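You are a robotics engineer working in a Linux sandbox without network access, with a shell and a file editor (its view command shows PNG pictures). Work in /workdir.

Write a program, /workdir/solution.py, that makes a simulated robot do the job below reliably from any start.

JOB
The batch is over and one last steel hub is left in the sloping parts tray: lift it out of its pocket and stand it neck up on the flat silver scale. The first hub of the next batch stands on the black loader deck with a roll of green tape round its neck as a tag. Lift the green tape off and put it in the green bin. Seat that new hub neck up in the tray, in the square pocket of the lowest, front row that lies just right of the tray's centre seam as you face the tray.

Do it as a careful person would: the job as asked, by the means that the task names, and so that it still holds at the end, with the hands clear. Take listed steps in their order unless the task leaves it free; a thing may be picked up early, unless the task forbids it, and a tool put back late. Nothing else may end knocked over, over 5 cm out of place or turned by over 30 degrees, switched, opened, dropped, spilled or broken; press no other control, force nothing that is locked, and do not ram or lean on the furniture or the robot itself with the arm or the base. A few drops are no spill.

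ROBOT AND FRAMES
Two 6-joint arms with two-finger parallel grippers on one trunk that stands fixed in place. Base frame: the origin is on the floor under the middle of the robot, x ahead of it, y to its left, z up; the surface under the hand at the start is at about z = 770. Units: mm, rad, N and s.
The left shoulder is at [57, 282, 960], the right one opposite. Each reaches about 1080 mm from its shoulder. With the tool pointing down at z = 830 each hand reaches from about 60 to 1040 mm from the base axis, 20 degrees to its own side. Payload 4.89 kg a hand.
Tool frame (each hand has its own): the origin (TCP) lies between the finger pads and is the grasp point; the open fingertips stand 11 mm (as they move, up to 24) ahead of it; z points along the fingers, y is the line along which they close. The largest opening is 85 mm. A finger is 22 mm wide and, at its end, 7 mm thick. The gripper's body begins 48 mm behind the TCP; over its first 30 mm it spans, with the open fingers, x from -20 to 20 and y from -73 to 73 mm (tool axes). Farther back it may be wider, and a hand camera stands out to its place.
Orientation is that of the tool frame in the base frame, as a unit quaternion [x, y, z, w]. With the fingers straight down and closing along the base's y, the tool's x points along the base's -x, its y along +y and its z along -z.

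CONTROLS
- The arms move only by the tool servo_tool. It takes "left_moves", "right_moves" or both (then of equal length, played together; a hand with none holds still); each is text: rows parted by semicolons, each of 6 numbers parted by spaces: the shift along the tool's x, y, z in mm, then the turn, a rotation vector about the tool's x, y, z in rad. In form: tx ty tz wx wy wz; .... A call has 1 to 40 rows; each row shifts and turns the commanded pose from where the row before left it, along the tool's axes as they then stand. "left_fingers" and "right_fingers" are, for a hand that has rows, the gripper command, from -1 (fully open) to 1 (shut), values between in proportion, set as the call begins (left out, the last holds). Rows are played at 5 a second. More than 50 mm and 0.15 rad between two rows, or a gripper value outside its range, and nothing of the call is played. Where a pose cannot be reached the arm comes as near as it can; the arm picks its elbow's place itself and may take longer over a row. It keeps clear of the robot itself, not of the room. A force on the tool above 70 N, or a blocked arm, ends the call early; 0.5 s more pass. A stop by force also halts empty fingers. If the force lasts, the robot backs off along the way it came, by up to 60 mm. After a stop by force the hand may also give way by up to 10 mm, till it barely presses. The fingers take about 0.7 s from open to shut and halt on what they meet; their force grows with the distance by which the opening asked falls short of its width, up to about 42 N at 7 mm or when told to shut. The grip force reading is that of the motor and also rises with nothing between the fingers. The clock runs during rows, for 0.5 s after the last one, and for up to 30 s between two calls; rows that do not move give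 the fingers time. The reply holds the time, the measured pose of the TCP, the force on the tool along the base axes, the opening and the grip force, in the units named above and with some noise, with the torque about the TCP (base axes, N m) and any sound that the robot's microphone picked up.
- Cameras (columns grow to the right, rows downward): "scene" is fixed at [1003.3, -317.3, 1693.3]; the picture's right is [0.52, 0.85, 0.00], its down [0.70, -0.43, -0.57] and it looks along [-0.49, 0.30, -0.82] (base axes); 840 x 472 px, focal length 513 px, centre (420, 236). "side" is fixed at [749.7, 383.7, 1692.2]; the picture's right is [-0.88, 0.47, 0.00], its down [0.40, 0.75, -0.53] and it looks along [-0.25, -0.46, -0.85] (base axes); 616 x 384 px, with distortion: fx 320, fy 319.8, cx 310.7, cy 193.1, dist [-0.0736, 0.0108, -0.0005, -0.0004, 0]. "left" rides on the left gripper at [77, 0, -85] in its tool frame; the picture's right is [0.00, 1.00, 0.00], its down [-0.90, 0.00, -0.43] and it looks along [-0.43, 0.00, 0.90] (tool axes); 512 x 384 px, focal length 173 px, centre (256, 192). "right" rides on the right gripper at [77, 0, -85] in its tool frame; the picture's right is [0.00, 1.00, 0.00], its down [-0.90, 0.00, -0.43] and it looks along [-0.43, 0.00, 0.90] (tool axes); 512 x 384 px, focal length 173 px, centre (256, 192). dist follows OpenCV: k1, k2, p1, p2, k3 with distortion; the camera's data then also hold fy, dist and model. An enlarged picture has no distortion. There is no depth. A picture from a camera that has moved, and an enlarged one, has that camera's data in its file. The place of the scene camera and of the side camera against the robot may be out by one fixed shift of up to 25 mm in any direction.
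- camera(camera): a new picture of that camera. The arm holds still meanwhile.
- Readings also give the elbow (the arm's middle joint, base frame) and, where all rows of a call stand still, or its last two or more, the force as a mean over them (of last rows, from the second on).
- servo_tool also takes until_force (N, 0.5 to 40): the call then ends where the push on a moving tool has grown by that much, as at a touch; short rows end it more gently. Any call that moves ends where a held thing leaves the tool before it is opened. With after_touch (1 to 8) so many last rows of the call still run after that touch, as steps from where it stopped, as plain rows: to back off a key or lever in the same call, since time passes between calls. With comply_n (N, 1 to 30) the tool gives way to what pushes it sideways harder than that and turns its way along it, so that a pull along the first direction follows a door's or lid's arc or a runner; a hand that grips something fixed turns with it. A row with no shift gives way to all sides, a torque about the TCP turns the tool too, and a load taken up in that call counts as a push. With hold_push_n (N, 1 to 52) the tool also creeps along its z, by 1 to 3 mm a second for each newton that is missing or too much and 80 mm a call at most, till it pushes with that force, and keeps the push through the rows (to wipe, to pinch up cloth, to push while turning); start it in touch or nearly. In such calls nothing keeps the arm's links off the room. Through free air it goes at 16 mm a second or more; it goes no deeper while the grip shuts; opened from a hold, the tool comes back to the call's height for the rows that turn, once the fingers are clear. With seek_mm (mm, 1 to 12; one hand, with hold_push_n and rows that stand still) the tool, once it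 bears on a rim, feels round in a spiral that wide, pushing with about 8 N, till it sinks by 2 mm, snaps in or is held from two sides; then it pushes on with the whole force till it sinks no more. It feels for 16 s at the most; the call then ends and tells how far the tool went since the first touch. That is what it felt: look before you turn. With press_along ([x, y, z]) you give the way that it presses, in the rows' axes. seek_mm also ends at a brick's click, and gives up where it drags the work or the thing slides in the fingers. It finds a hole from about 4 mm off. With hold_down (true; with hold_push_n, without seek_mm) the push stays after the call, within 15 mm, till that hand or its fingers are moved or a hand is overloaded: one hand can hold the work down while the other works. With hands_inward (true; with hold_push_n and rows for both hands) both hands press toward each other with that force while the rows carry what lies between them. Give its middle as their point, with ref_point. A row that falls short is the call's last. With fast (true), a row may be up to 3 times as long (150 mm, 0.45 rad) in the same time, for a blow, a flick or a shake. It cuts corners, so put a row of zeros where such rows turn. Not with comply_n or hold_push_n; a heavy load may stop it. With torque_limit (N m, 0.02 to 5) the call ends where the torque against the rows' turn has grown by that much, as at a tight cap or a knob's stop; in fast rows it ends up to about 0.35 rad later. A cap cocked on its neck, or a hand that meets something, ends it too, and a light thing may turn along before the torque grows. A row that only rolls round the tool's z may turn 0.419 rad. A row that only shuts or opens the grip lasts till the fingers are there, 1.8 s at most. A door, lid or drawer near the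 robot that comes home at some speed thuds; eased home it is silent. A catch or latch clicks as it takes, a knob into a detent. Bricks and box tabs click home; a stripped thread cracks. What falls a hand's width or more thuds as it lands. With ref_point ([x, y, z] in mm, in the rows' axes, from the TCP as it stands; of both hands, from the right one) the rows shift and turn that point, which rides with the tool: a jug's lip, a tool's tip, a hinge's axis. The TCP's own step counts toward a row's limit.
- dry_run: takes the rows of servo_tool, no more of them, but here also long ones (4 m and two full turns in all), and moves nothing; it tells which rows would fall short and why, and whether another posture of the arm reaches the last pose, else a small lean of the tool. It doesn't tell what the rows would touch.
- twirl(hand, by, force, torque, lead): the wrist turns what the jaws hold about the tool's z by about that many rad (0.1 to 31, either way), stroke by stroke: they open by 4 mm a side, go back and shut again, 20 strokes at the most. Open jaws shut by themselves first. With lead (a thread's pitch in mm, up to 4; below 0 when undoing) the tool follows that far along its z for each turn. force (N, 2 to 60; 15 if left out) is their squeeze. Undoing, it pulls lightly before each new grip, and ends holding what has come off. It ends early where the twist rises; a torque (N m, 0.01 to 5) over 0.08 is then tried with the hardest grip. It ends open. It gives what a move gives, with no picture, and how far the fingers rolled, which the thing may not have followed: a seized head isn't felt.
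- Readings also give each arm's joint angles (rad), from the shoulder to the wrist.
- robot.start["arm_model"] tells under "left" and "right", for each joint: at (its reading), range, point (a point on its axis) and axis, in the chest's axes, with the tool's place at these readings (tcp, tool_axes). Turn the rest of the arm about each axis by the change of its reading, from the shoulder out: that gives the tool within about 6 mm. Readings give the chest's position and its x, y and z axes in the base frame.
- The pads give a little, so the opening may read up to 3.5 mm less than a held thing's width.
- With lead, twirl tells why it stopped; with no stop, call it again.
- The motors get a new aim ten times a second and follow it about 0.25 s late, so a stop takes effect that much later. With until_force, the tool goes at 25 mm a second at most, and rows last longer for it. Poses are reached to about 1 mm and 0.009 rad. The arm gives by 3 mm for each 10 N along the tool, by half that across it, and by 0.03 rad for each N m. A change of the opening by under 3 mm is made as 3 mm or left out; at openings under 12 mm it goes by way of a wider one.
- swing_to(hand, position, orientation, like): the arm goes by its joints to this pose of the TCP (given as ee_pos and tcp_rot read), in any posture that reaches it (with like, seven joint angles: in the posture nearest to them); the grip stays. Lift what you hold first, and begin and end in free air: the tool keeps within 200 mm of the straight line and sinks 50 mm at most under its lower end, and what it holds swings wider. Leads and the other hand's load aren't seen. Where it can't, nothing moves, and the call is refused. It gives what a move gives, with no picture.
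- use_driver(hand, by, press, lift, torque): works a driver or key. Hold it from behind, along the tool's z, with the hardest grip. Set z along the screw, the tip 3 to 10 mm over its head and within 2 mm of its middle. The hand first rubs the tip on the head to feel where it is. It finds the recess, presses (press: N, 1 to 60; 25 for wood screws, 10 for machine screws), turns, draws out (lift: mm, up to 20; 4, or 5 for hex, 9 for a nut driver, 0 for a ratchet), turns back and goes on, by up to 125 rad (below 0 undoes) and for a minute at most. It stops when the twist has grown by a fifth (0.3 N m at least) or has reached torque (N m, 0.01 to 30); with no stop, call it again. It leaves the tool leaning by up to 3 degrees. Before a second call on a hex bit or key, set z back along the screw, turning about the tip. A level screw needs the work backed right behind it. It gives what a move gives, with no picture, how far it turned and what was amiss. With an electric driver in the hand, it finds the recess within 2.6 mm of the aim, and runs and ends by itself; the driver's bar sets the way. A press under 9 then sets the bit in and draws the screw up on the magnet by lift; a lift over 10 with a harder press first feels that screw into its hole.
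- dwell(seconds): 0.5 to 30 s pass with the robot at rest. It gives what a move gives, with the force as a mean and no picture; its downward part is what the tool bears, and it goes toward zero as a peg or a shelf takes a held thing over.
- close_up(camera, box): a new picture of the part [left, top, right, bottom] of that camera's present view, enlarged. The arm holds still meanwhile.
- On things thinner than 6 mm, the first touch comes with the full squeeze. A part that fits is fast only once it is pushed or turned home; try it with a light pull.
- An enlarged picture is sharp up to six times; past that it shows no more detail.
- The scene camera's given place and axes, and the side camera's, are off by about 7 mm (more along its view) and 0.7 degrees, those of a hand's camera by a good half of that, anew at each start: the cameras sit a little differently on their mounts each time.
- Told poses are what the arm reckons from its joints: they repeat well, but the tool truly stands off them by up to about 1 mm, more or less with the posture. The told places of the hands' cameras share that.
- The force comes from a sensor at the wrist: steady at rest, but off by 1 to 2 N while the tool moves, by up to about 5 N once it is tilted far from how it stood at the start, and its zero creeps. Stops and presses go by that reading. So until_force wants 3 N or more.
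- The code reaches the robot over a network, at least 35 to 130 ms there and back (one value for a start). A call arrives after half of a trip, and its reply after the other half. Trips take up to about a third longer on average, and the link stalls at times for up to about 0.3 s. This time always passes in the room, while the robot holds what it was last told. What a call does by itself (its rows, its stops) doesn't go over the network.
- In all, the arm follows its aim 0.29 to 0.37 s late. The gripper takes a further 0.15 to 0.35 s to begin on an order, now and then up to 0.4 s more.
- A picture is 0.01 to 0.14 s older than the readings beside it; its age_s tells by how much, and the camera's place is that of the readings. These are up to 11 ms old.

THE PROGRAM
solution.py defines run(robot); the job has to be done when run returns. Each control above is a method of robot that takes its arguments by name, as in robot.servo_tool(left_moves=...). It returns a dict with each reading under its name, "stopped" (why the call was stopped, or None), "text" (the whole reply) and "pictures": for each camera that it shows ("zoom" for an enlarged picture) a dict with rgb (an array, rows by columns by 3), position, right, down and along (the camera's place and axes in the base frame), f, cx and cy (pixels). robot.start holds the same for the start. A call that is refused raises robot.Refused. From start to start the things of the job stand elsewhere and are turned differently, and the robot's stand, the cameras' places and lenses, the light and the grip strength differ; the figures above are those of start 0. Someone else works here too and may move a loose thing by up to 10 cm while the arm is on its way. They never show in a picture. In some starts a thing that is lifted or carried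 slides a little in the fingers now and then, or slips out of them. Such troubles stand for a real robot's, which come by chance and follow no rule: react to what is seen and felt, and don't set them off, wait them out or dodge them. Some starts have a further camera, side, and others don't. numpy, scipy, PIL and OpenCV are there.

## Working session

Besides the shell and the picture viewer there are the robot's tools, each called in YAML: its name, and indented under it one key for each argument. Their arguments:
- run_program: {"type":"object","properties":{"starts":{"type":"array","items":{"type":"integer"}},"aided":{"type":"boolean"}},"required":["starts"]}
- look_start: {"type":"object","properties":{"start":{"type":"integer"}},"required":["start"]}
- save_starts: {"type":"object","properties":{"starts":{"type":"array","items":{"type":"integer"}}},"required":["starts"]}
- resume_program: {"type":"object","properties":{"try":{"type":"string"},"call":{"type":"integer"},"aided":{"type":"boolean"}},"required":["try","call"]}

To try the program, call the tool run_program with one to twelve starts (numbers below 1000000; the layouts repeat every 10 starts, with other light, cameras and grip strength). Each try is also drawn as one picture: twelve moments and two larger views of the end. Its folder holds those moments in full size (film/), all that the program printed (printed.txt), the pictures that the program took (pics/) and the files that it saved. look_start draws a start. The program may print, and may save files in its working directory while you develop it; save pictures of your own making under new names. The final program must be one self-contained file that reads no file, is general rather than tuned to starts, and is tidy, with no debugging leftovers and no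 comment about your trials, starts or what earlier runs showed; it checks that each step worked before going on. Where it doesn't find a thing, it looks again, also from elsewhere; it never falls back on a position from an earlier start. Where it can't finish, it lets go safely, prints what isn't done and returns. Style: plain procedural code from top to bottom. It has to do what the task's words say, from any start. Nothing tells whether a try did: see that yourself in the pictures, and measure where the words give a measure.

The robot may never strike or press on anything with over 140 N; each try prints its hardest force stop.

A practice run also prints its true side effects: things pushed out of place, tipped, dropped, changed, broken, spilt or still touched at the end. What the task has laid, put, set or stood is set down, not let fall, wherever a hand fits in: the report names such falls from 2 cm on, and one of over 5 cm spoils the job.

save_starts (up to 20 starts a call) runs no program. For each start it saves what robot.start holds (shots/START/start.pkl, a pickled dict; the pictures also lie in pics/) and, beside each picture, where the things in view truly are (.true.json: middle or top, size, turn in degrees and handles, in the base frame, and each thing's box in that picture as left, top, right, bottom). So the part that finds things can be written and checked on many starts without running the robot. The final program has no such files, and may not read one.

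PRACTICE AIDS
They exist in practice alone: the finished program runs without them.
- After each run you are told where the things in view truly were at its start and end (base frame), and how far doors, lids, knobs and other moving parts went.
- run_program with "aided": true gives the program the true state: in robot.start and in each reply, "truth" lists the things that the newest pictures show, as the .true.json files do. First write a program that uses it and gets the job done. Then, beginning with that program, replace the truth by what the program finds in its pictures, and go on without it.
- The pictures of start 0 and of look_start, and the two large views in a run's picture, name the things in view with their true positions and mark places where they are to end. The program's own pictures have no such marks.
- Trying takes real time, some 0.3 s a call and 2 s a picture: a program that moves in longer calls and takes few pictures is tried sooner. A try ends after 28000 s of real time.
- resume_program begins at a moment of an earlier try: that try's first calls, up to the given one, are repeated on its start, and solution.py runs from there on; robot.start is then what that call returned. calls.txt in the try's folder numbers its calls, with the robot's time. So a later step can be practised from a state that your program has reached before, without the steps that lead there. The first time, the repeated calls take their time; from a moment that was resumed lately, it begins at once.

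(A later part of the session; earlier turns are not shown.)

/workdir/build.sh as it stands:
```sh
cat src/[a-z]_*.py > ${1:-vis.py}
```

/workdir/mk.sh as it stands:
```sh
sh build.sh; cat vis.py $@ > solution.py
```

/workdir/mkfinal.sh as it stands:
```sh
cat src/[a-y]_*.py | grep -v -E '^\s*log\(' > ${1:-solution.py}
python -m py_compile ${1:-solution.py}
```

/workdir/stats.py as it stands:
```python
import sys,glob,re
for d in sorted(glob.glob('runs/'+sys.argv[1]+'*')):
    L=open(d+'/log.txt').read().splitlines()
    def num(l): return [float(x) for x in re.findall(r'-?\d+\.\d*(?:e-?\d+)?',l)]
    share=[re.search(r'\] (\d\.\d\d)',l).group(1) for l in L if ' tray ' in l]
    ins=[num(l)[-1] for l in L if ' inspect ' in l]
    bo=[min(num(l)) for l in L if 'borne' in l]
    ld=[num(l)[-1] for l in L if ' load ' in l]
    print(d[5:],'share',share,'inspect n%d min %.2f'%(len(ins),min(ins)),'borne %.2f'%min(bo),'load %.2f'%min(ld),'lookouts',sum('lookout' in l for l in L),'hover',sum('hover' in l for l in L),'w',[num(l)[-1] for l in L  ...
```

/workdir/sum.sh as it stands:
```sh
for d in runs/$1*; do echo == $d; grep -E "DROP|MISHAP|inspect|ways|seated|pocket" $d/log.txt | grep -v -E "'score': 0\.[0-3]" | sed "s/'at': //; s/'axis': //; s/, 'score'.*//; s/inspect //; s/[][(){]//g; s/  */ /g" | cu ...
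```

```bash
cd /workdir && python stats.py 022 | cut -c1-110; sh sum.sh 022_start[67]1 5; cat > scen.txt <<'E'
{"old hub":[0.21,0,0],"tape":[0.08,0,0],"new hub":[0.58,0,0]}
{"old hub":[0.26,0,0],"tape":[0.35,0,0],"new hub":[0.63,0,0]}
{"old hub":[0.62,0,0],"tape":[0.45,0,0],"new hub":[0.69,0,0]}
{"old hub":[0.17,0,0],"tape":[0.1,0,0],"new hub":[0.52,0,0]}
{"old hub":[0.33,0,0],"tape":[0.6,0,0],"new hub":[0.73,0,0]}
{"old hub":[0.67,0,0],"tape":[0.05,0,0],"new hub":[0.46,0,0]}
{"old hub":[0.24,0,0],"tape":[0.28,0,0],"new hub":[0.61,0,0]}
{"old hub":[0.13,0,0],"tape":[0.14,0,0],"new hub":[0.79,0,0]}
E
sh mk.sh tests/drop.py
```

```text
022_start60 share ['0.95'] inspect n7 min 0.62 borne 0.56 load 0.61 lookouts 1 hover 2 w [7.25, 1.220000000000
022_start61 share ['0.92'] inspect n9 min 0.57 borne 0.54 load 0.56 lookouts 1 hover 2 w [7.550000000000001, 7
022_start62 share ['0.94'] inspect n7 min 0.58 borne 0.58 load 0.53 lookouts 1 hover 2 w [8.049999999999999, 0
022_start63 share ['0.95'] inspect n7 min 0.61 borne 0.57 load 0.60 lookouts 1 hover 2 w [7.3, 0.0399999999999
022_start64 share ['0.95'] inspect n7 min 0.57 borne 0.54 load 0.59 lookouts 1 hover 2 w [7.47, -0.26, 7.51] p
022_start65 share ['0.94'] inspect n7 min 0.55 borne 0.52 load 0.55 lookouts 1 hover 3 w [7.6499999999999995, 
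022_start66 share ['0.93'] inspect n7 min 0.59 borne 0.55 load 0.67 lookouts 1 hover 2 w [7.46, 0.7, 7.05] poc
022_start67 share ['0.94'] inspect n7 min 0.54 borne 0.53 load 0.57 lookouts 1 hover 2 w [7.09, 0.339999999999
022_start68 share ['0.94'] inspect n7 min 0.59 borne 0.52 load 0.59 lookouts 1 hover 3 w [7.66, 0.72, 7.439999
022_start69 share ['0.95'] inspect n7 min 0.64 borne 0.54 load 0.63 lookouts 1 hover 2 w [7.81, 1.400000000000
022_start70 share ['0.95'] inspect n7 min 0.64 borne 0.55 load 0.57 lookouts 1 hover 2 w [7.3999999999999995, 
022_start71 share ['0.94'] inspect n12 min 0.30 borne 0.05 load 0.59 lookouts 2 hover 2 w [7.470000000000001, 
== runs/022_start61
82 MISHAP the old hub slipped out of the fingers
100 old hub left 602. , 171.1 , 804.52, -0.85, -0.39, 0.36
108 ways left 32 0.64 0.3 -0.71 0.42 -0.91 0. 
153 old hub left 553.01, 355.1 , 805.9 , -0., -0., 1.
159 ways left 32 -0. -0. -1. -1. 0. 0.
197 old hub left 475.74, 181.47, 823.99, 0., 0., 1.
== runs/022_start71
131 MISHAP the old hub slipped out of the fingers
148 old hub left 532.14, 308.52, 806.97, -0., 0., 1.
154 ways left 32 -0. -0. -1. -1. 0. 0.
156 MISHAP the old hub is no longer where it was
189 old hub left 613.62, 301.52, 806.82, -0., 0., 1.
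195 ways left 32 -0. -0. -1. -1. 0. 0.
233 old hub left 480.22, 182.09, 824.64, 0., 0., 1.
248 tape right 509.86, -29.35, 817.58, -0.01, 0. , 1. 
252 ways right 62 -0. -0. -1. 0. 1. 0.
270 MISHAP the tape slipped out of the fingers
289 tape right 486.23, -129.41, 780.54, -0.01, -0. , 1. 
293 ways right 62 -0. -0. -1. 0. 1. 0.
339 tape right 425.84, -371.69, 784.4 , -0.03, 0. , 1. 
350 new hub left 510.66, -29.54, 806.83, 0., 0., 1.
350 seated -275.61 -84.59 11.74 15.051328180691524
```

run_program:
  starts: [73,75,77,78,79,80,86,89]

```text
start 73: the program ran to its end; ended at 347 s after 244 calls; force stops 0; side effects: none; picture: runs/023_start73/film.png
truly, at the start (base frame, mm): steel hub middle [827.0, 266.0, 866.0], turned 180.0 degrees; parts scale pan top [528.0, 180.0, 788.0], turned -90.0 degrees; insulating tape middle [560.0, -30.0, 816.0], turned -90.0 degrees; green parts bin middle [504.0, -290.0, 810.0], turned 62.0 degrees; steel hub middle [560.0, -30.0, 806.0], turned -90.0 degrees; middle front tray pocket top [839.0, 54.0, 832.0], turned -46.0 degrees; red bore plug middle [480.0, 360.0, 787.0], turned -90.0 degrees; parts scale middle [510.0, 180.0, 779.0], turned -90.0 degrees; parts scale tare button middle [424.0, 125.0, 789.0], slid to -0.0 (shut 0.0, open 2.0)
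truly, at the end (base frame, mm): steel hub middle [529.0, 181.0, 824.0], turned 180.0 degrees; parts scale pan top [528.0, 180.0, 788.0], turned -90.0 degrees; insulating tape middle [508.0, -291.0, 783.0], turned 21.0 degrees; green parts bin middle [504.0, -290.0, 810.0], turned 62.0 degrees; steel hub middle [831.0, 55.0, 867.0], turned -102.0 degrees; middle front tray pocket top [839.0, 54.0, 832.0], turned -46.0 degrees; red bore plug middle [480.0, 360.0, 787.0], turned -90.0 degrees; parts scale middle [510.0, 180.0, 779.0], turned -90.0 degrees; parts scale tare button middle [424.0, 125.0, 789.0], slid to -0.0 (shut 0.0, open 2.0)
truly, parts that move: parts scale tare button slides from 0 (shut) to 2 (open) mm: -0 at the start, -0 to -0 on the way, -0 at the end
drop old hub 0.67 0 0
Starting over with the old hub: injected
drop tape 0.05 0 0
Starting over with the tape: injected
drop new hub 0.46 0 0
Starting over with the new hub: injected
The job is done.

start 75: the program ran to its end; ended at 521 s after 343 calls; force stops 0; side effects: none; picture: runs/023_start75/film.png
truly, at the start (base frame, mm): steel hub middle [827.0, 266.0, 866.0], turned 180.0 degrees; parts scale pan top [528.0, 180.0, 788.0], turned -90.0 degrees; insulating tape middle [560.0, -30.0, 816.0], turned -90.0 degrees; green parts bin middle [572.0, -261.0, 810.0], turned 64.0 degrees; steel hub middle [560.0, -30.0, 806.0], turned -90.0 degrees; middle front tray pocket top [839.0, 54.0, 832.0], turned -46.0 degrees; parts scale middle [510.0, 180.0, 779.0], turned -90.0 degrees; red bore plug middle [480.0, 360.0, 787.0], turned -90.0 degrees; parts scale tare button middle [424.0, 125.0, 789.0], slid to -0.0 (shut 0.0, open 2.0)
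truly, at the end (base frame, mm): steel hub middle [530.0, 182.0, 824.0], turned -112.0 degrees; parts scale pan top [528.0, 180.0, 788.0], turned -90.0 degrees; insulating tape middle [571.0, -264.0, 783.0], turned 166.0 degrees; green parts bin middle [572.0, -261.0, 810.0], turned 64.0 degrees; steel hub middle [830.0, 55.0, 867.0], turned -35.0 degrees; middle front tray pocket top [839.0, 54.0, 832.0], turned -46.0 degrees; red bore plug middle [480.0, 360.0, 787.0], turned -90.0 degrees; parts scale middle [510.0, 180.0, 779.0], turned -90.0 degrees; parts scale tare button middle [424.0, 125.0, 789.0], slid to -0.0 (shut 0.0, open 2.0)
truly, parts that move: parts scale tare button slides from 0 (shut) to 2 (open) mm: -0 at the start, -0 to -0 on the way, -0 at the end
drop old hub 0.13 0 0
Starting over with the old hub: injected
drop tape 0.14 0 0
Starting over with the tape: injected
Starting over with the tape: the tape is no longer where it was
drop new hub 0.79 0 0
Starting over with the new hub: injected
The job is done.

start 77: the program ran to its end; ended at 610 s after 405 calls; force stops 0; side effects: none; picture: runs/023_start77/film.png
truly, at the start (base frame, mm): steel hub middle [877.0, 266.0, 866.0], turned 180.0 degrees; parts scale pan top [578.0, 180.0, 788.0], turned -90.0 degrees; insulating tape middle [610.0, -30.0, 816.0], turned -90.0 degrees; green parts bin middle [686.0, -244.0, 810.0], turned 105.0 degrees; steel hub middle [610.0, -30.0, 806.0], turned -90.0 degrees; middle front tray pocket top [889.0, 54.0, 832.0], turned -46.0 degrees; red bore plug middle [530.0, 360.0, 787.0], turned -90.0 degrees; parts scale middle [560.0, 180.0, 779.0], turned -90.0 degrees; parts scale tare button middle [474.0,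 125.0, 789.0], slid to -0.0 (shut 0.0, open 2.0)
truly, at the end (base frame, mm): steel hub middle [580.0, 182.0, 824.0], turned -169.0 degrees; parts scale pan top [578.0, 180.0, 788.0], turned -90.0 degrees; insulating tape middle [685.0, -244.0, 783.0], turned 59.0 degrees; green parts bin middle [686.0, -244.0, 810.0], turned 105.0 degrees; steel hub middle [880.0, 54.0, 867.0], turned 56.0 degrees; middle front tray pocket top [889.0, 54.0, 832.0], turned -46.0 degrees; red bore plug middle [530.0, 360.0, 787.0], turned -90.0 degrees; parts scale middle [560.0, 180.0, 779.0], turned -90.0 degrees; parts scale tare button middle [474.0, 125.0, 789.0], slid to -0.0 (shut 0.0, open 2.0)
truly, parts that move: parts scale tare button slides from 0 (shut) to 2 (open) mm: -0 at the start, -0 to -0 on the way, -0 at the end
drop old hub 0.21 0 0
Starting over with the old hub: injected
drop tape 0.08 0 0
Starting over with the tape: injected
drop new hub 0.58 0 0
Starting over with the new hub: injected
Starting over with the new hub: the new hub slipped out of the fingers
The job is done.

start 78: the program ran to its end; ended at 344 s after 226 calls; force stops 0; side effects: hub tipped; plug was pushed out of place; picture: runs/023_start78/film.png
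truly, at the start (base frame, mm): steel hub middle [877.0, 266.0, 866.0], turned 180.0 degrees; parts scale pan top [578.0, 180.0, 788.0], turned -90.0 degrees; insulating tape middle [610.0, -30.0, 816.0], turned -90.0 degrees; green parts bin middle [509.0, -242.0, 810.0], turned -98.0 degrees; steel hub middle [610.0, -30.0, 806.0], turned -90.0 degrees; middle front tray pocket top [889.0, 54.0, 832.0], turned -46.0 degrees; parts scale tare button middle [474.0, 125.0, 789.0], slid to -0.0 (shut 0.0, open 2.0)
truly, at the end (base frame, mm): steel hub middle [517.0, 368.0, 802.0], turned 35.0 degrees; parts scale pan top [578.0, 180.0, 788.0], turned -90.0 degrees; insulating tape middle [610.0, -30.0, 816.0], turned -90.0 degrees; green parts bin middle [509.0, -242.0, 810.0], turned -98.0 degrees; steel hub middle [610.0, -30.0, 806.0], turned -90.0 degrees; middle front tray pocket top [889.0, 54.0, 832.0], turned -46.0 degrees; parts scale middle [560.0, 180.0, 779.0], turned -90.0 degrees; red bore plug middle [459.0, 367.0, 787.0], turned -96.0 degrees; parts scale tare button middle [474.0, 125.0, 789.0], slid to -0.0 (shut 0.0, open 2.0)
truly, parts that move: parts scale tare button slides from 0 (shut) to 2 (open) mm: -0 at the start, -0 to -0 on the way, -0 at the end
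drop old hub 0.17 0 0
Starting over with the old hub: injected
Starting over with the old hub: the old hub slipped out of the fingers
Starting over with the old hub: the old hub slipped out of the fingers
Starting over with the old hub: no hand can get at the old hub
Starting over with the old hub: no hand can get at the old hub
Starting over with the old hub: no hand can get at the old hub
Starting over with the old hub: no hand can get at the old hub
Starting over with the old hub: no hand can get at the old hub
Starting over with the old hub: no hand can get at the old hub
Starting over with the old hub: no hand can get at the old hub
Stopped: no hand can get at the old hub
Not done: stand the old hub on the scale; put the tape in the bin; seat the new hub in its pocket

start 79: the program ran to its end; ended at 508 s after 342 calls; force stops 0; side effects: none; picture: runs/023_start79/film.png
truly, at the start (base frame, mm): steel hub middle [827.0, 316.0, 866.0], turned -180.0 degrees; parts scale pan top [528.0, 230.0, 788.0], turned -90.0 degrees; insulating tape middle [560.0, 20.0, 816.0], turned -90.0 degrees; green parts bin middle [491.0, -162.0, 810.0], turned -44.0 degrees; steel hub middle [560.0, 20.0, 806.0], turned -90.0 degrees; middle front tray pocket top [839.0, 104.0, 832.0], turned -46.0 degrees; red bore plug middle [480.0, 410.0, 787.0], turned -90.0 degrees; parts scale middle [510.0, 230.0, 779.0], turned -90.0 degrees; parts scale tare button middle [424.0, 175.0, 789.0], slid to -0.0 (shut 0.0, open 2.0)
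truly, at the end (base frame, mm): steel hub middle [529.0, 227.0, 824.0], turned 180.0 degrees; parts scale pan top [528.0, 230.0, 788.0], turned -90.0 degrees; insulating tape middle [493.0, -161.0, 783.0], turned -65.0 degrees; green parts bin middle [491.0, -162.0, 810.0], turned -44.0 degrees; steel hub middle [830.0, 105.0, 867.0], turned -83.0 degrees; middle front tray pocket top [839.0, 104.0, 832.0], turned -46.0 degrees; red bore plug middle [480.0, 410.0, 787.0], turned -90.0 degrees; parts scale middle [510.0, 230.0, 779.0], turned -90.0 degrees; parts scale tare button middle [424.0, 175.0, 789.0], slid to -0.0 (shut 0.0, open 2.0)
truly, parts that move: parts scale tare button slides from 0 (shut) to 2 (open) mm: -0 at the start, -0 to -0 on the way, -0 at the end
drop old hub 0.24 0 0
Starting over with the old hub: injected
Starting over with the old hub: the old hub is no longer where it was
Starting over with the old hub: the old hub slipped out of the fingers
drop tape 0.28 0 0
Starting over with the tape: injected
drop new hub 0.61 0 0
Starting over with the new hub: injected
The job is done.

start 80: the program ran to its end; ended at 449 s after 295 calls; force stops 0; side effects: none; picture: runs/023_start80/film.png
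truly, at the start (base frame, mm): steel hub middle [777.0, 266.0, 866.0], turned 180.0 degrees; parts scale pan top [478.0, 180.0, 788.0], turned -90.0 degrees; insulating tape middle [510.0, -30.0, 816.0], turned -90.0 degrees; green parts bin middle [572.0, -376.0, 810.0], turned -178.0 degrees; steel hub middle [510.0, -30.0, 806.0], turned -90.0 degrees; middle front tray pocket top [789.0, 54.0, 832.0], turned -46.0 degrees; parts scale middle [460.0, 180.0, 779.0], turned -90.0 degrees; red bore plug middle [430.0, 360.0, 787.0], turned -90.0 degrees; parts scale tare button middle [374.0, 125.0, 789.0], slid to -0.0 (shut 0.0, open 2.0)
truly, at the end (base frame, mm): steel hub middle [480.0, 180.0, 824.0], turned -67.0 degrees; parts scale pan top [478.0, 180.0, 788.0], turned -90.0 degrees; insulating tape middle [573.0, -375.0, 783.0], turned -86.0 degrees; green parts bin middle [572.0, -376.0, 810.0], turned -178.0 degrees; steel hub middle [781.0, 54.0, 867.0], turned -43.0 degrees; middle front tray pocket top [789.0, 54.0, 832.0], turned -46.0 degrees; red bore plug middle [430.0, 360.0, 787.0], turned -90.0 degrees; parts scale middle [460.0, 180.0, 779.0], turned -90.0 degrees; parts scale tare button middle [374.0, 125.0, 789.0], slid to -0.0 (shut 0.0, open 2.0)
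truly, parts that move: parts scale tare button slides from 0 (shut) to 2 (open) mm: -0 at the start, -0 to -0 on the way, -0 at the end
drop old hub 0.62 0 0
Starting over with the old hub: injected
drop tape 0.45 0 0
Starting over with the tape: injected
drop new hub 0.69 0 0
Starting over with the new hub: injected
Starting over with the new hub: the new hub is no longer where it was
The job is done.

start 86: the program ran to its end; ended at 505 s after 343 calls; force stops 0; side effects: none; picture: runs/023_start86/film.png
truly, at the start (base frame, mm): steel hub middle [827.0, 266.0, 866.0], turned 180.0 degrees; parts scale pan top [528.0, 180.0, 788.0], turned -90.0 degrees; insulating tape middle [560.0, -30.0, 816.0], turned -90.0 degrees; green parts bin middle [638.0, -375.0, 810.0], turned -22.0 degrees; steel hub middle [560.0, -30.0, 806.0], turned -90.0 degrees; middle front tray pocket top [839.0, 54.0, 832.0], turned -46.0 degrees; parts scale middle [510.0, 180.0, 779.0], turned -90.0 degrees; red bore plug middle [480.0, 360.0, 787.0], turned -90.0 degrees; parts scale tare button middle [424.0, 125.0, 789.0], slid to -0.0 (shut 0.0, open 2.0)
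truly, at the end (base frame, mm): steel hub middle [530.0, 178.0, 824.0], turned -39.0 degrees; parts scale pan top [528.0, 180.0, 788.0], turned -90.0 degrees; insulating tape middle [634.0, -373.0, 783.0], turned -36.0 degrees; green parts bin middle [638.0, -376.0, 810.0], turned -22.0 degrees; steel hub middle [828.0, 54.0, 866.0], turned -80.0 degrees; middle front tray pocket top [839.0, 54.0, 832.0], turned -46.0 degrees; red bore plug middle [480.0, 360.0, 787.0], turned -90.0 degrees; parts scale middle [510.0, 180.0, 779.0], turned -90.0 degrees; parts scale tare button middle [424.0, 125.0, 789.0], slid to -0.0 (shut 0.0, open 2.0)
truly, parts that move: parts scale tare button slides from 0 (shut) to 2 (open) mm: -0 at the start, -0 to -0 on the way, -0 at the end
drop old hub 0.33 0 0
Starting over with the old hub: injected
Starting over with the old hub: the old hub is no longer where it was
drop tape 0.6 0 0
Starting over with the tape: injected
drop new hub 0.73 0 0
Starting over with the new hub: injected
The job is done.

start 89: the program ran to its end; ended at 426 s after 301 calls; force stops 0; side effects: none; picture: runs/023_start89/film.png
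truly, at the start (base frame, mm): steel hub middle [827.0, 316.0, 866.0], turned -180.0 degrees; parts scale pan top [528.0, 230.0, 788.0], turned -90.0 degrees; insulating tape middle [560.0, 20.0, 816.0], turned -90.0 degrees; green parts bin middle [491.0, -162.0, 810.0], turned -44.0 degrees; steel hub middle [560.0, 20.0, 806.0], turned -90.0 degrees; middle front tray pocket top [839.0, 104.0, 832.0], turned -46.0 degrees; parts scale middle [510.0, 230.0, 779.0], turned -90.0 degrees; parts scale tare button middle [424.0, 175.0, 789.0], slid to -0.0 (shut 0.0, open 2.0); red bore plug middle [480.0, 410.0, 787.0], turned -90.0 degrees
truly, at the end (base frame, mm): steel hub middle [529.0, 231.0, 824.0], turned -23.0 degrees; parts scale pan top [528.0, 230.0, 788.0], turned -90.0 degrees; insulating tape middle [493.0, -162.0, 783.0], turned -177.0 degrees; green parts bin middle [491.0, -162.0, 810.0], turned -44.0 degrees; steel hub middle [830.0, 104.0, 867.0], turned -157.0 degrees; middle front tray pocket top [839.0, 104.0, 832.0], turned -46.0 degrees; red bore plug middle [480.0, 410.0, 787.0], turned -90.0 degrees; parts scale middle [510.0, 230.0, 779.0], turned -90.0 degrees; parts scale tare button middle [424.0, 175.0, 789.0], slid to -0.0 (shut 0.0, open 2.0)
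truly, parts that move: parts scale tare button slides from 0 (shut) to 2 (open) mm: -0 at the start, -0 to -0 on the way, -0 at the end
drop old hub 0.26 0 0
Starting over with the old hub: injected
drop tape 0.35 0 0
Starting over with the tape: injected
drop new hub 0.63 0 0
Starting over with the new hub: injected
The job is done.
```

```bash
cd /workdir && for r in 023_start77 023_start78 023_start79 019_start48 022_start71; do echo == $r; grep -v -E "borne|drift| scale |lookout" runs/$r/log.txt | grep -B9 "slipped" | sed "s/'at': //; s/'axis': //; s/, 'score'.*//; s/inspect //; s/[][(){]//g; s/  */ /g" | cut -c1-90; done; tail -4 runs/023_start78/log.txt | cut -c1-150
```

```text
== 023_start77
358 MISHAP injected
383 new hub left 802.34, 112.29, 783.78, 0.93, -0.05, 0.36
398 new hub left 750.05, 329.76, 811.2 , 0.11, 0.44, -0.89
417 new hub right 684.96, -243.08, 783. , -0.14, -0.18, 0.97
442 new hub left 951.79, -68.9 , 981.38, 0.49, -0.68, 0.54
474 new hub left 466.06, -58.32, 805.09, -0.93, 0.09, 0.37
474 seated -414.61 -112.31 47.11 53.672783086891265
479 ways left 32 0.7 -0.07 -0.71 0.1 1. -0. 
490 closed 31.6 32 43.3
492 MISHAP the new hub slipped out of the fingers
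== 023_start78
74 load 0.16 -0. 27.1 -0.01 -0. -1. 0.63
78 DROPPED old hub 794.5 247.5 903. 
78 MISHAP injected
94 old hub left 757.71, 310.08, 825.12, -0.02, 0.6 , -0.8 
108 old hub left 765.26, 347.32, 755.76, -0.05, -0.23, -0.97
131 old hub left 788.64, 92.71, 817.73, 0.93, 0.04, 0.37
165 old hub left 527.43, 349.31, 804.56, -0.54, 0.76, 0.36
172 ways left 66 0. 0. -1. -0.82 -0.57 0. 
181 closed 64.8 66 36.8
184 MISHAP the old hub slipped out of the fingers
201 old hub left 526.67, 351.32, 803.83, -0.53, 0.77, 0.36
206 ways left 66 0. 0. -1. 0.82 0.57 0. 
216 closed 64.8 66 36.4
218 MISHAP the old hub slipped out of the fingers
== 023_start79
167 set down 17.533256302641803 16.90000000000009
185 old hub left 582.82, 446.21, 805.97, -0., -0., 1.
191 ways left 32 -0. -0. -1. -1. 0. 0.
193 MISHAP the old hub is no longer where it was
210 old hub left 625.79, 502.11, 805.47, 0.01, 0. , 1. 
216 ways left 32 -0. -0. -1. -1. 0. 0.
227 closed 31.6 32 28.0
230 weight 7.29
230 load -0.02 0.32 26.2 -0. 0. -1. 0.68
232 MISHAP the old hub slipped out of the fingers
== 019_start48
302 closed 32.1 32 42.8
305 weight 7.85
305 load -0.4 1.67 26.18 -0. 0.01 -1. 0.7
308 load -0.19 1.23 28.51 -0. 0.01 -1. 0.71
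312 DROPPED new hub 778. 25.5 900.2
312 MISHAP injected
344 new hub left 620.76, 6.87, 804.32, 0.93, 0.1 , 0.36
349 ways left 32 -0.57 -0.06 -0.82 -0.1 0.99 0. 
359 closed 31.6 32 42.2
361 MISHAP the new hub slipped out of the fingers
== 022_start71
85 load 0.36 -0.24 43.72 0. -0.01 -1. 0.6
87 load 0.75 -0.26 43.35 0. -0.01 -1. 0.64
89 load 0.58 -0.22 43.22 0. -0.01 -1. 0.7
92 set down 17.35383266404449 16.899999999999977
108 old hub left 552.64, 356.18, 806.92, -0., 0., 1.
114 ways left 32 -0. -0. -1. -1. 0. 0.
125 closed 31.9 32 26.7
128 weight 6.96
128 load 0.36 -0.52 27.09 -0.01 0. -1. 0.74
131 MISHAP the old hub slipped out of the fingers
--
217 set down 18.3391586683299 18.0
233 old hub left 480.22, 182.09, 824.64, 0., 0., 1.
240 bin 425.88 -370.6 850.54 0 425.88 -370.6 850.54
248 tape right 509.86, -29.35, 817.58, -0.01, 0. , 1. 
248 in bin 83.98 341.25 -32.96
252 ways right 62 -0. -0. -1. 0. 1. 0.
263 closed 61.9 62 26.8
268 weight 0.9400000000000001
268 load -0.57 0.57 13.05 0.01 0. -1. 0.76
270 MISHAP the tape slipped out of the fingers
332 inspect old hub left {'at': ([516.84, 368.84, 802.65]), 'axis': ([-0.57,  0.82,  0.01]), 'score': 0.5473032761464403}
332 borne out [0.54 0.53]
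332 on scale [-44.31 187.57 -21.44] 89.2244766424266
332 MISHAP no hand can get at the old hub
```

```bash
cd /workdir && sh mkfinal.sh && wc solution.py && python -m py_compile solution.py && sed -n 1,260p solution.py
```

```text
 1452  8931 68848 solution.py
"""Hub change: old hub to the scale, tape tag to the bin, new hub into the tray.

Lengths are in mm and places are in the base frame unless a name says otherwise.
"""
from itertools import product

import cv2
import numpy as np
from scipy.ndimage import gaussian_filter1d, map_coordinates, maximum_filter
from scipy.optimize import least_squares
from scipy.sparse import lil_matrix
from scipy.spatial.transform import Rotation

UP = np.array([0.0, 0.0, 1.0])
DOWN = np.diag([-1.0, 1.0, -1.0])
PARKED = {"left": np.array([480.0, 380.0, 1130.0]), "right": np.array([480.0, -380.0, 1130.0])}

# The tray: two mirrored plates, each with a lattice of square pockets set corner down.
POCKET = 49.8
POCKET_DEPTH = 14.0
STEP = 50.0
PITCH = STEP * np.sqrt(2)
SEAM_MARGIN = 6.0
TRAY_RADIUS = 545.0
TRAY_FRONT = 103.0
TRAY_OVER_DECK = 75.5
TARGET_POCKET = (-1, 0)
# Looks that measure the tray: hand, lean outward, lean to the left and roll (degrees), aim beside the seam.
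TRAY_LOOKS = [("left", 15, 0, 90, 0), ("left", 15, -32, 0, 0), ("left", 15, 28, 0, 0), ("left", 15, 0, -80, 0),
              ("right", 25, 0, 40, -100), ("right", 25, 30, 0, -100)]

# The deck's near right and far left corners, from the tray's origin.
DECK = np.array([[-465.0, -710.0], [600.0, 540.0]])
# How far to the left of the tray's seam a wrist may go beside each thing that walls the deck in.
WRIST_LIMITS = {"fence": 400.0, "housing": -650.0, "post": -400.0}

# Round things, as (radius, height over the middle): outer profile, bore, and visible creases.
# "face" is the height of the face that stands out most from above, and "heights" are those at which
# the middle can come to rest over the ground.
HUB = {"profile": np.array([(22, -36), (23, -35), (23, -10), (31.5, -9.9), (33, -8.5), (33, -2),
                            (30, 1), (18, 1.01), (16, 3), (16, 35), (15, 36)]),
       "bore": (10, 0), "face": 1.0, "heights": (24, 36),
       "creases": [(23, -35), (23, -10), (33, -8.5), (33, -2), (30, 1), (18, 1.01), (16, 35), (10, 35),
                   (15, 36), (11, 36)]}
TAPE = {"profile": np.array([(31, -9.5), (31, 9.5)]), "bore": (17, -10), "face": 9.5, "heights": (12, 29, 46),
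        "creases": [(r, h) for r in (17, 20, 31) for h in (-9.5, 9.5)]}
HUB_HALF = 36.0
HUB_WEIGHT = 7.0

# Rectangular things: length and width, and the height of the top over the deck.
SCALE = {"size": np.array([220.0, 170.0]), "height": 18.0}
BIN = {"size": np.array([220.0, 150.0]), "height": 80.0}
PAN_MIDDLE = np.array([18.0, 0.0, 0.0])
TARE_KEY = np.array([-86.0, -55.0, 0.0])

# A red plug stands on the deck and has to be left alone.
PLUG = {"radius": 17.0, "height": 35.0}

SHAPES = {"old hub": HUB, "new hub": HUB, "tape": TAPE, "scale": SCALE, "bin": BIN}
LOADS = ("old hub", "new hub", "tape")

# Rough search: mm to a cell of an edge pattern, cells across it, edge directions, mm across a tile.
CELL = 2.5
PATCH = 39
BINS = 8
TILE = 70
LEAST_SCORE = 0.4

CARRY_GAP = 18.0
ATTEMPTS = 10


class Mishap(Exception):
    """A step did not go as planned."""


# ---------------------------------------------------------------- geometry and pictures

def unit(v):
    v = np.asarray(v, float)
    return v / (np.linalg.norm(v, axis=-1, keepdims=True) + 1e-12)


def turn(axis, degrees):
    return Rotation.from_rotvec(unit(axis) * np.radians(degrees)).as_matrix()


def angle(a, b):
    return float(np.degrees(np.arccos(np.clip(unit(a) @ unit(b), -1, 1))))


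def across(axis):
    """Two unit vectors at right angles to the axis and to each other."""
    first = unit(np.cross(axis, np.eye(3)[np.argmin(np.abs(axis))]))
    return first, np.cross(axis, first)


def swing(start, end):
    """The shortest turn that takes one direction to another."""
    return turn(np.cross(start, end), angle(start, end))


def square_grid(middle, half, step):
    ticks = np.arange(-half, half + 1, step)
    return middle + np.stack(np.meshgrid(ticks, ticks, [0], indexing="ij"), -1)[:, :, 0]


def as_view(shot, mount=np.zeros(6)):
    """A picture with its camera: place 'at', axes 'R' (columns) and pixel-centre optics."""
    rgb, f = np.ascontiguousarray(shot["rgb"]), float(shot["f"])
    centre = np.array([shot["cx"], shot["cy"]]) - 0.5
    if shot.get("dist") is not None:
        new = np.array([[f, 0, centre[0]], [0, f, centre[1]], [0, 0, 1]])
        old = new.copy()
        old[1, 1] = shot.get("fy", f)
        rgb = cv2.undistort(rgb, old, np.array(shot["dist"], float), None, new)
    axes = Rotation.from_matrix(np.stack([shot[k] for k in ("right", "down", "along")], 1))
    view = {"rgb": rgb, "f": f, "centre": centre, "hidden": np.zeros(rgb.shape[:2], bool),
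            "at": np.array(shot["position"], float), "R": axes.as_matrix(),
            "grey": cv2.GaussianBlur(rgb.astype(np.float32).mean(2), (0, 0), 0.8)}
    return remount(view, mount)


def remount(view, mount):
    """The view with its camera shifted and turned, in its own axes, by a mounting error."""
    return dict(view, at=view["at"] + view["R"] @ mount[:3],
                R=view["R"] @ Rotation.from_rotvec(mount[3:]).as_matrix())


def project(view, points):
    local = (np.asarray(points, float) - view["at"]) @ view["R"]
    return view["centre"] + view["f"] * local[..., :2] / np.maximum(local[..., 2:], 1.0)


def rays(view, pixels):
    flat = (np.asarray(pixels, float) - view["centre"]) / view["f"]
    return np.concatenate([flat, np.ones_like(flat[..., :1])], -1) @ view["R"].T


def on_plane(view, pixels, point, normal):
    ray = rays(view, pixels)
    return view["at"] + ray * (((point - view["at"]) @ normal) / (ray @ normal))[..., None]


def sample(image, pixels):
    return map_coordinates(image, [pixels[..., 1], pixels[..., 0]], order=1, mode="nearest")


def in_sight(view, pixels):
    """Which pixels lie inside the picture and are not behind the hand."""
    height, width = view["hidden"].shape
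    col, row = np.rint(pixels[..., 0]).astype(int), np.rint(pixels[..., 1]).astype(int)
    inside = (col >= 2) & (col < width - 2) & (row >= 2) & (row < height - 2)
    return inside & ~view["hidden"][row.clip(0, height - 1), col.clip(0, width - 1)]


def hide(view, points):
    """Mark the outline round these points as showing nothing of use."""
    mask = view["hidden"].astype(np.uint8)
    hull = cv2.convexHull(project(view, points).clip(-9000, 9000).astype(np.int32))
    view["hidden"] = cv2.fillConvexPoly(mask, hull, 1) > 0


def hand_boxes(opening):
    """The fingers, their links and the gripper's body, as x, y and z ranges in the tool frame."""
    half, tip = opening / 2, finger_reach(opening)
    boxes = [((-21, 21), (-half - 31, half + 31), (-80, -50))]
    for side in (-1, 1):
        boxes.append(((-11.5, 11.5), (side * half, side * (half + 8)), (tip - 45, tip)))
        boxes.append(((-11.5, 11.5), (side * half, side * (half + 14)), (tip - 45, tip - 22)))
        boxes.append(((-15, 15), (side * half, side * (half + 27)), (-50, tip - 45)))
    return boxes


def hide_hand(view, place, axes, opening):
    for box in hand_boxes(opening):
        hide(view, place + np.array(list(product(*box))) @ axes.T)
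    view["hidden"] = maximum_filter(view["hidden"], 2 * int(view["f"] / 100) + 1)


def finger_reach(opening):
    """How far the fingertips stand ahead of the TCP."""
    return float(np.interp(opening, [0, 32, 62, 85], [24, 23, 18.5, 11]))


def edge_search(view, points, tangents, reach):
    """Brightness slopes across the pictures of model edges, within reach (mm) to each side.

    Returns the edges' pixels, their normals, the offsets searched (pixels) and the slopes,
    as change of brightness per pixel, which counts for more where the picture is dark.
    """
    pixels = project(view, points)
    along = unit(project(view, points + tangents * 0.5) - pixels)
    normals = np.stack([-along[:, 1], along[:, 0]], 1)
    scale = view["f"] / np.median((points - view["at"]) @ view["R"][:, 2])
    span = max(reach * scale, 2.0)
    offsets = np.arange(-np.ceil(span * 2), np.ceil(span * 2) + 1) / 2
    line = pixels[:, None] + offsets[None, :, None] * normals[:, None]
    shade = sum(sample(view["grey"], line + k * along[:, None]) for k in (-1.5, 0, 1.5)) / 3
    slopes = 2 * gaussian_filter1d(shade, 1.0, axis=1, order=1, mode="nearest")
    return pixels, normals, offsets, slopes / (shade.mean(1, keepdims=True).clip(0, 80) + 25)


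def edge_merit(slope, faint):
    """From 0 for no edge, through a half for a faint one, to 1 for a plain one."""
    return slope ** 2 / (slope ** 2 + faint ** 2)


def best_peak(offsets, strength, merit):
    """Offset and height of the peak with most merit in each row, between the samples."""
    rows = np.arange(len(strength))
    peak = np.zeros_like(strength, bool)
    peak[:, 1:-1] = (strength[:, 1:-1] >= strength[:, :-2]) & (strength[:, 1:-1] > strength[:, 2:])
    k = np.argmax(np.where(peak, merit, -1), 1).clip(1, len(offsets) - 2)
    before, top, after = strength[rows, k - 1], strength[rows, k], strength[rows, k + 1]
    shift = (0.5 * (before - after) / np.minimum(before - 2 * top + after, -1e-9)).clip(-1, 1)
    return offsets[k] + shift * (offsets[1] - offsets[0]), np.where(peak[rows, k], top, 0)


# ---------------------------------------------------------------- the tray

def dark_quads(view):
    """Four-cornered patches that are darker than their surroundings."""
    groups = []
    for level in np.geomspace(25, 235, 26):
        dark = (view["grey"] < level).astype(np.uint8)
        for contour in cv2.findContours(dark, cv2.RETR_LIST, cv2.CHAIN_APPROX_NONE)[0]:
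            area = -cv2.contourArea(contour, True)
            if not 70 < area < 20000:
                continue
            hull = cv2.convexHull(contour)
            quad = cv2.approxPolyDP(hull, 0.05 * cv2.arcLength(hull, True), True)
            if len(quad) != 4 or not 0.88 < cv2.contourArea(quad) / area < 1.12:
                continue
            quad = quad[:, 0].astype(float)
            if not in_sight(view, quad).all():
                continue
            for group in groups:
                if np.linalg.norm(group[-1].mean(0) - quad.mean(0)) < 0.3 * np.sqrt(area):
                    group.append(quad)
                    break
            else:
                groups.append([quad])
    return np.array([group[len(group) * 2 // 3] for group in groups]).reshape(-1, 4, 2)


def grow_lattice(quads, seed):
    """Lattice cells and picture middles of the quads that continue the seed quad's pattern."""
    square = np.array([[-1, -1], [1, -1], [1, 1], [-1, 1]]) * POCKET / 2
    warp = cv2.getPerspectiveTransform(np.float32(quads[seed]), np.float32(square))
    for rings in (1, 1, 2, 3, 5, 8):
        flat = cv2.perspectiveTransform(quads.reshape(1, -1, 2), warp).reshape(-1, 4, 2)
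        cells = np.rint(flat.mean(1) / PITCH)
        corners = flat - flat.mean(1, keepdims=True)
        fits = ((np.abs(flat.mean(1) - cells * PITCH).max(1) < 17)
                & (np.abs(np.abs(corners) - POCKET / 2).max((1, 2)) < 10)
                & (np.abs(cells).max(1) <= rings))
        model = cells[fits, None] * PITCH + np.sign(corners[fits]) * POCKET / 2
        warp = None if fits.sum() < 2 else cv2.findHomography(quads[fits].reshape(-1, 2),
                                                              model.reshape(-1, 2))[0]
```

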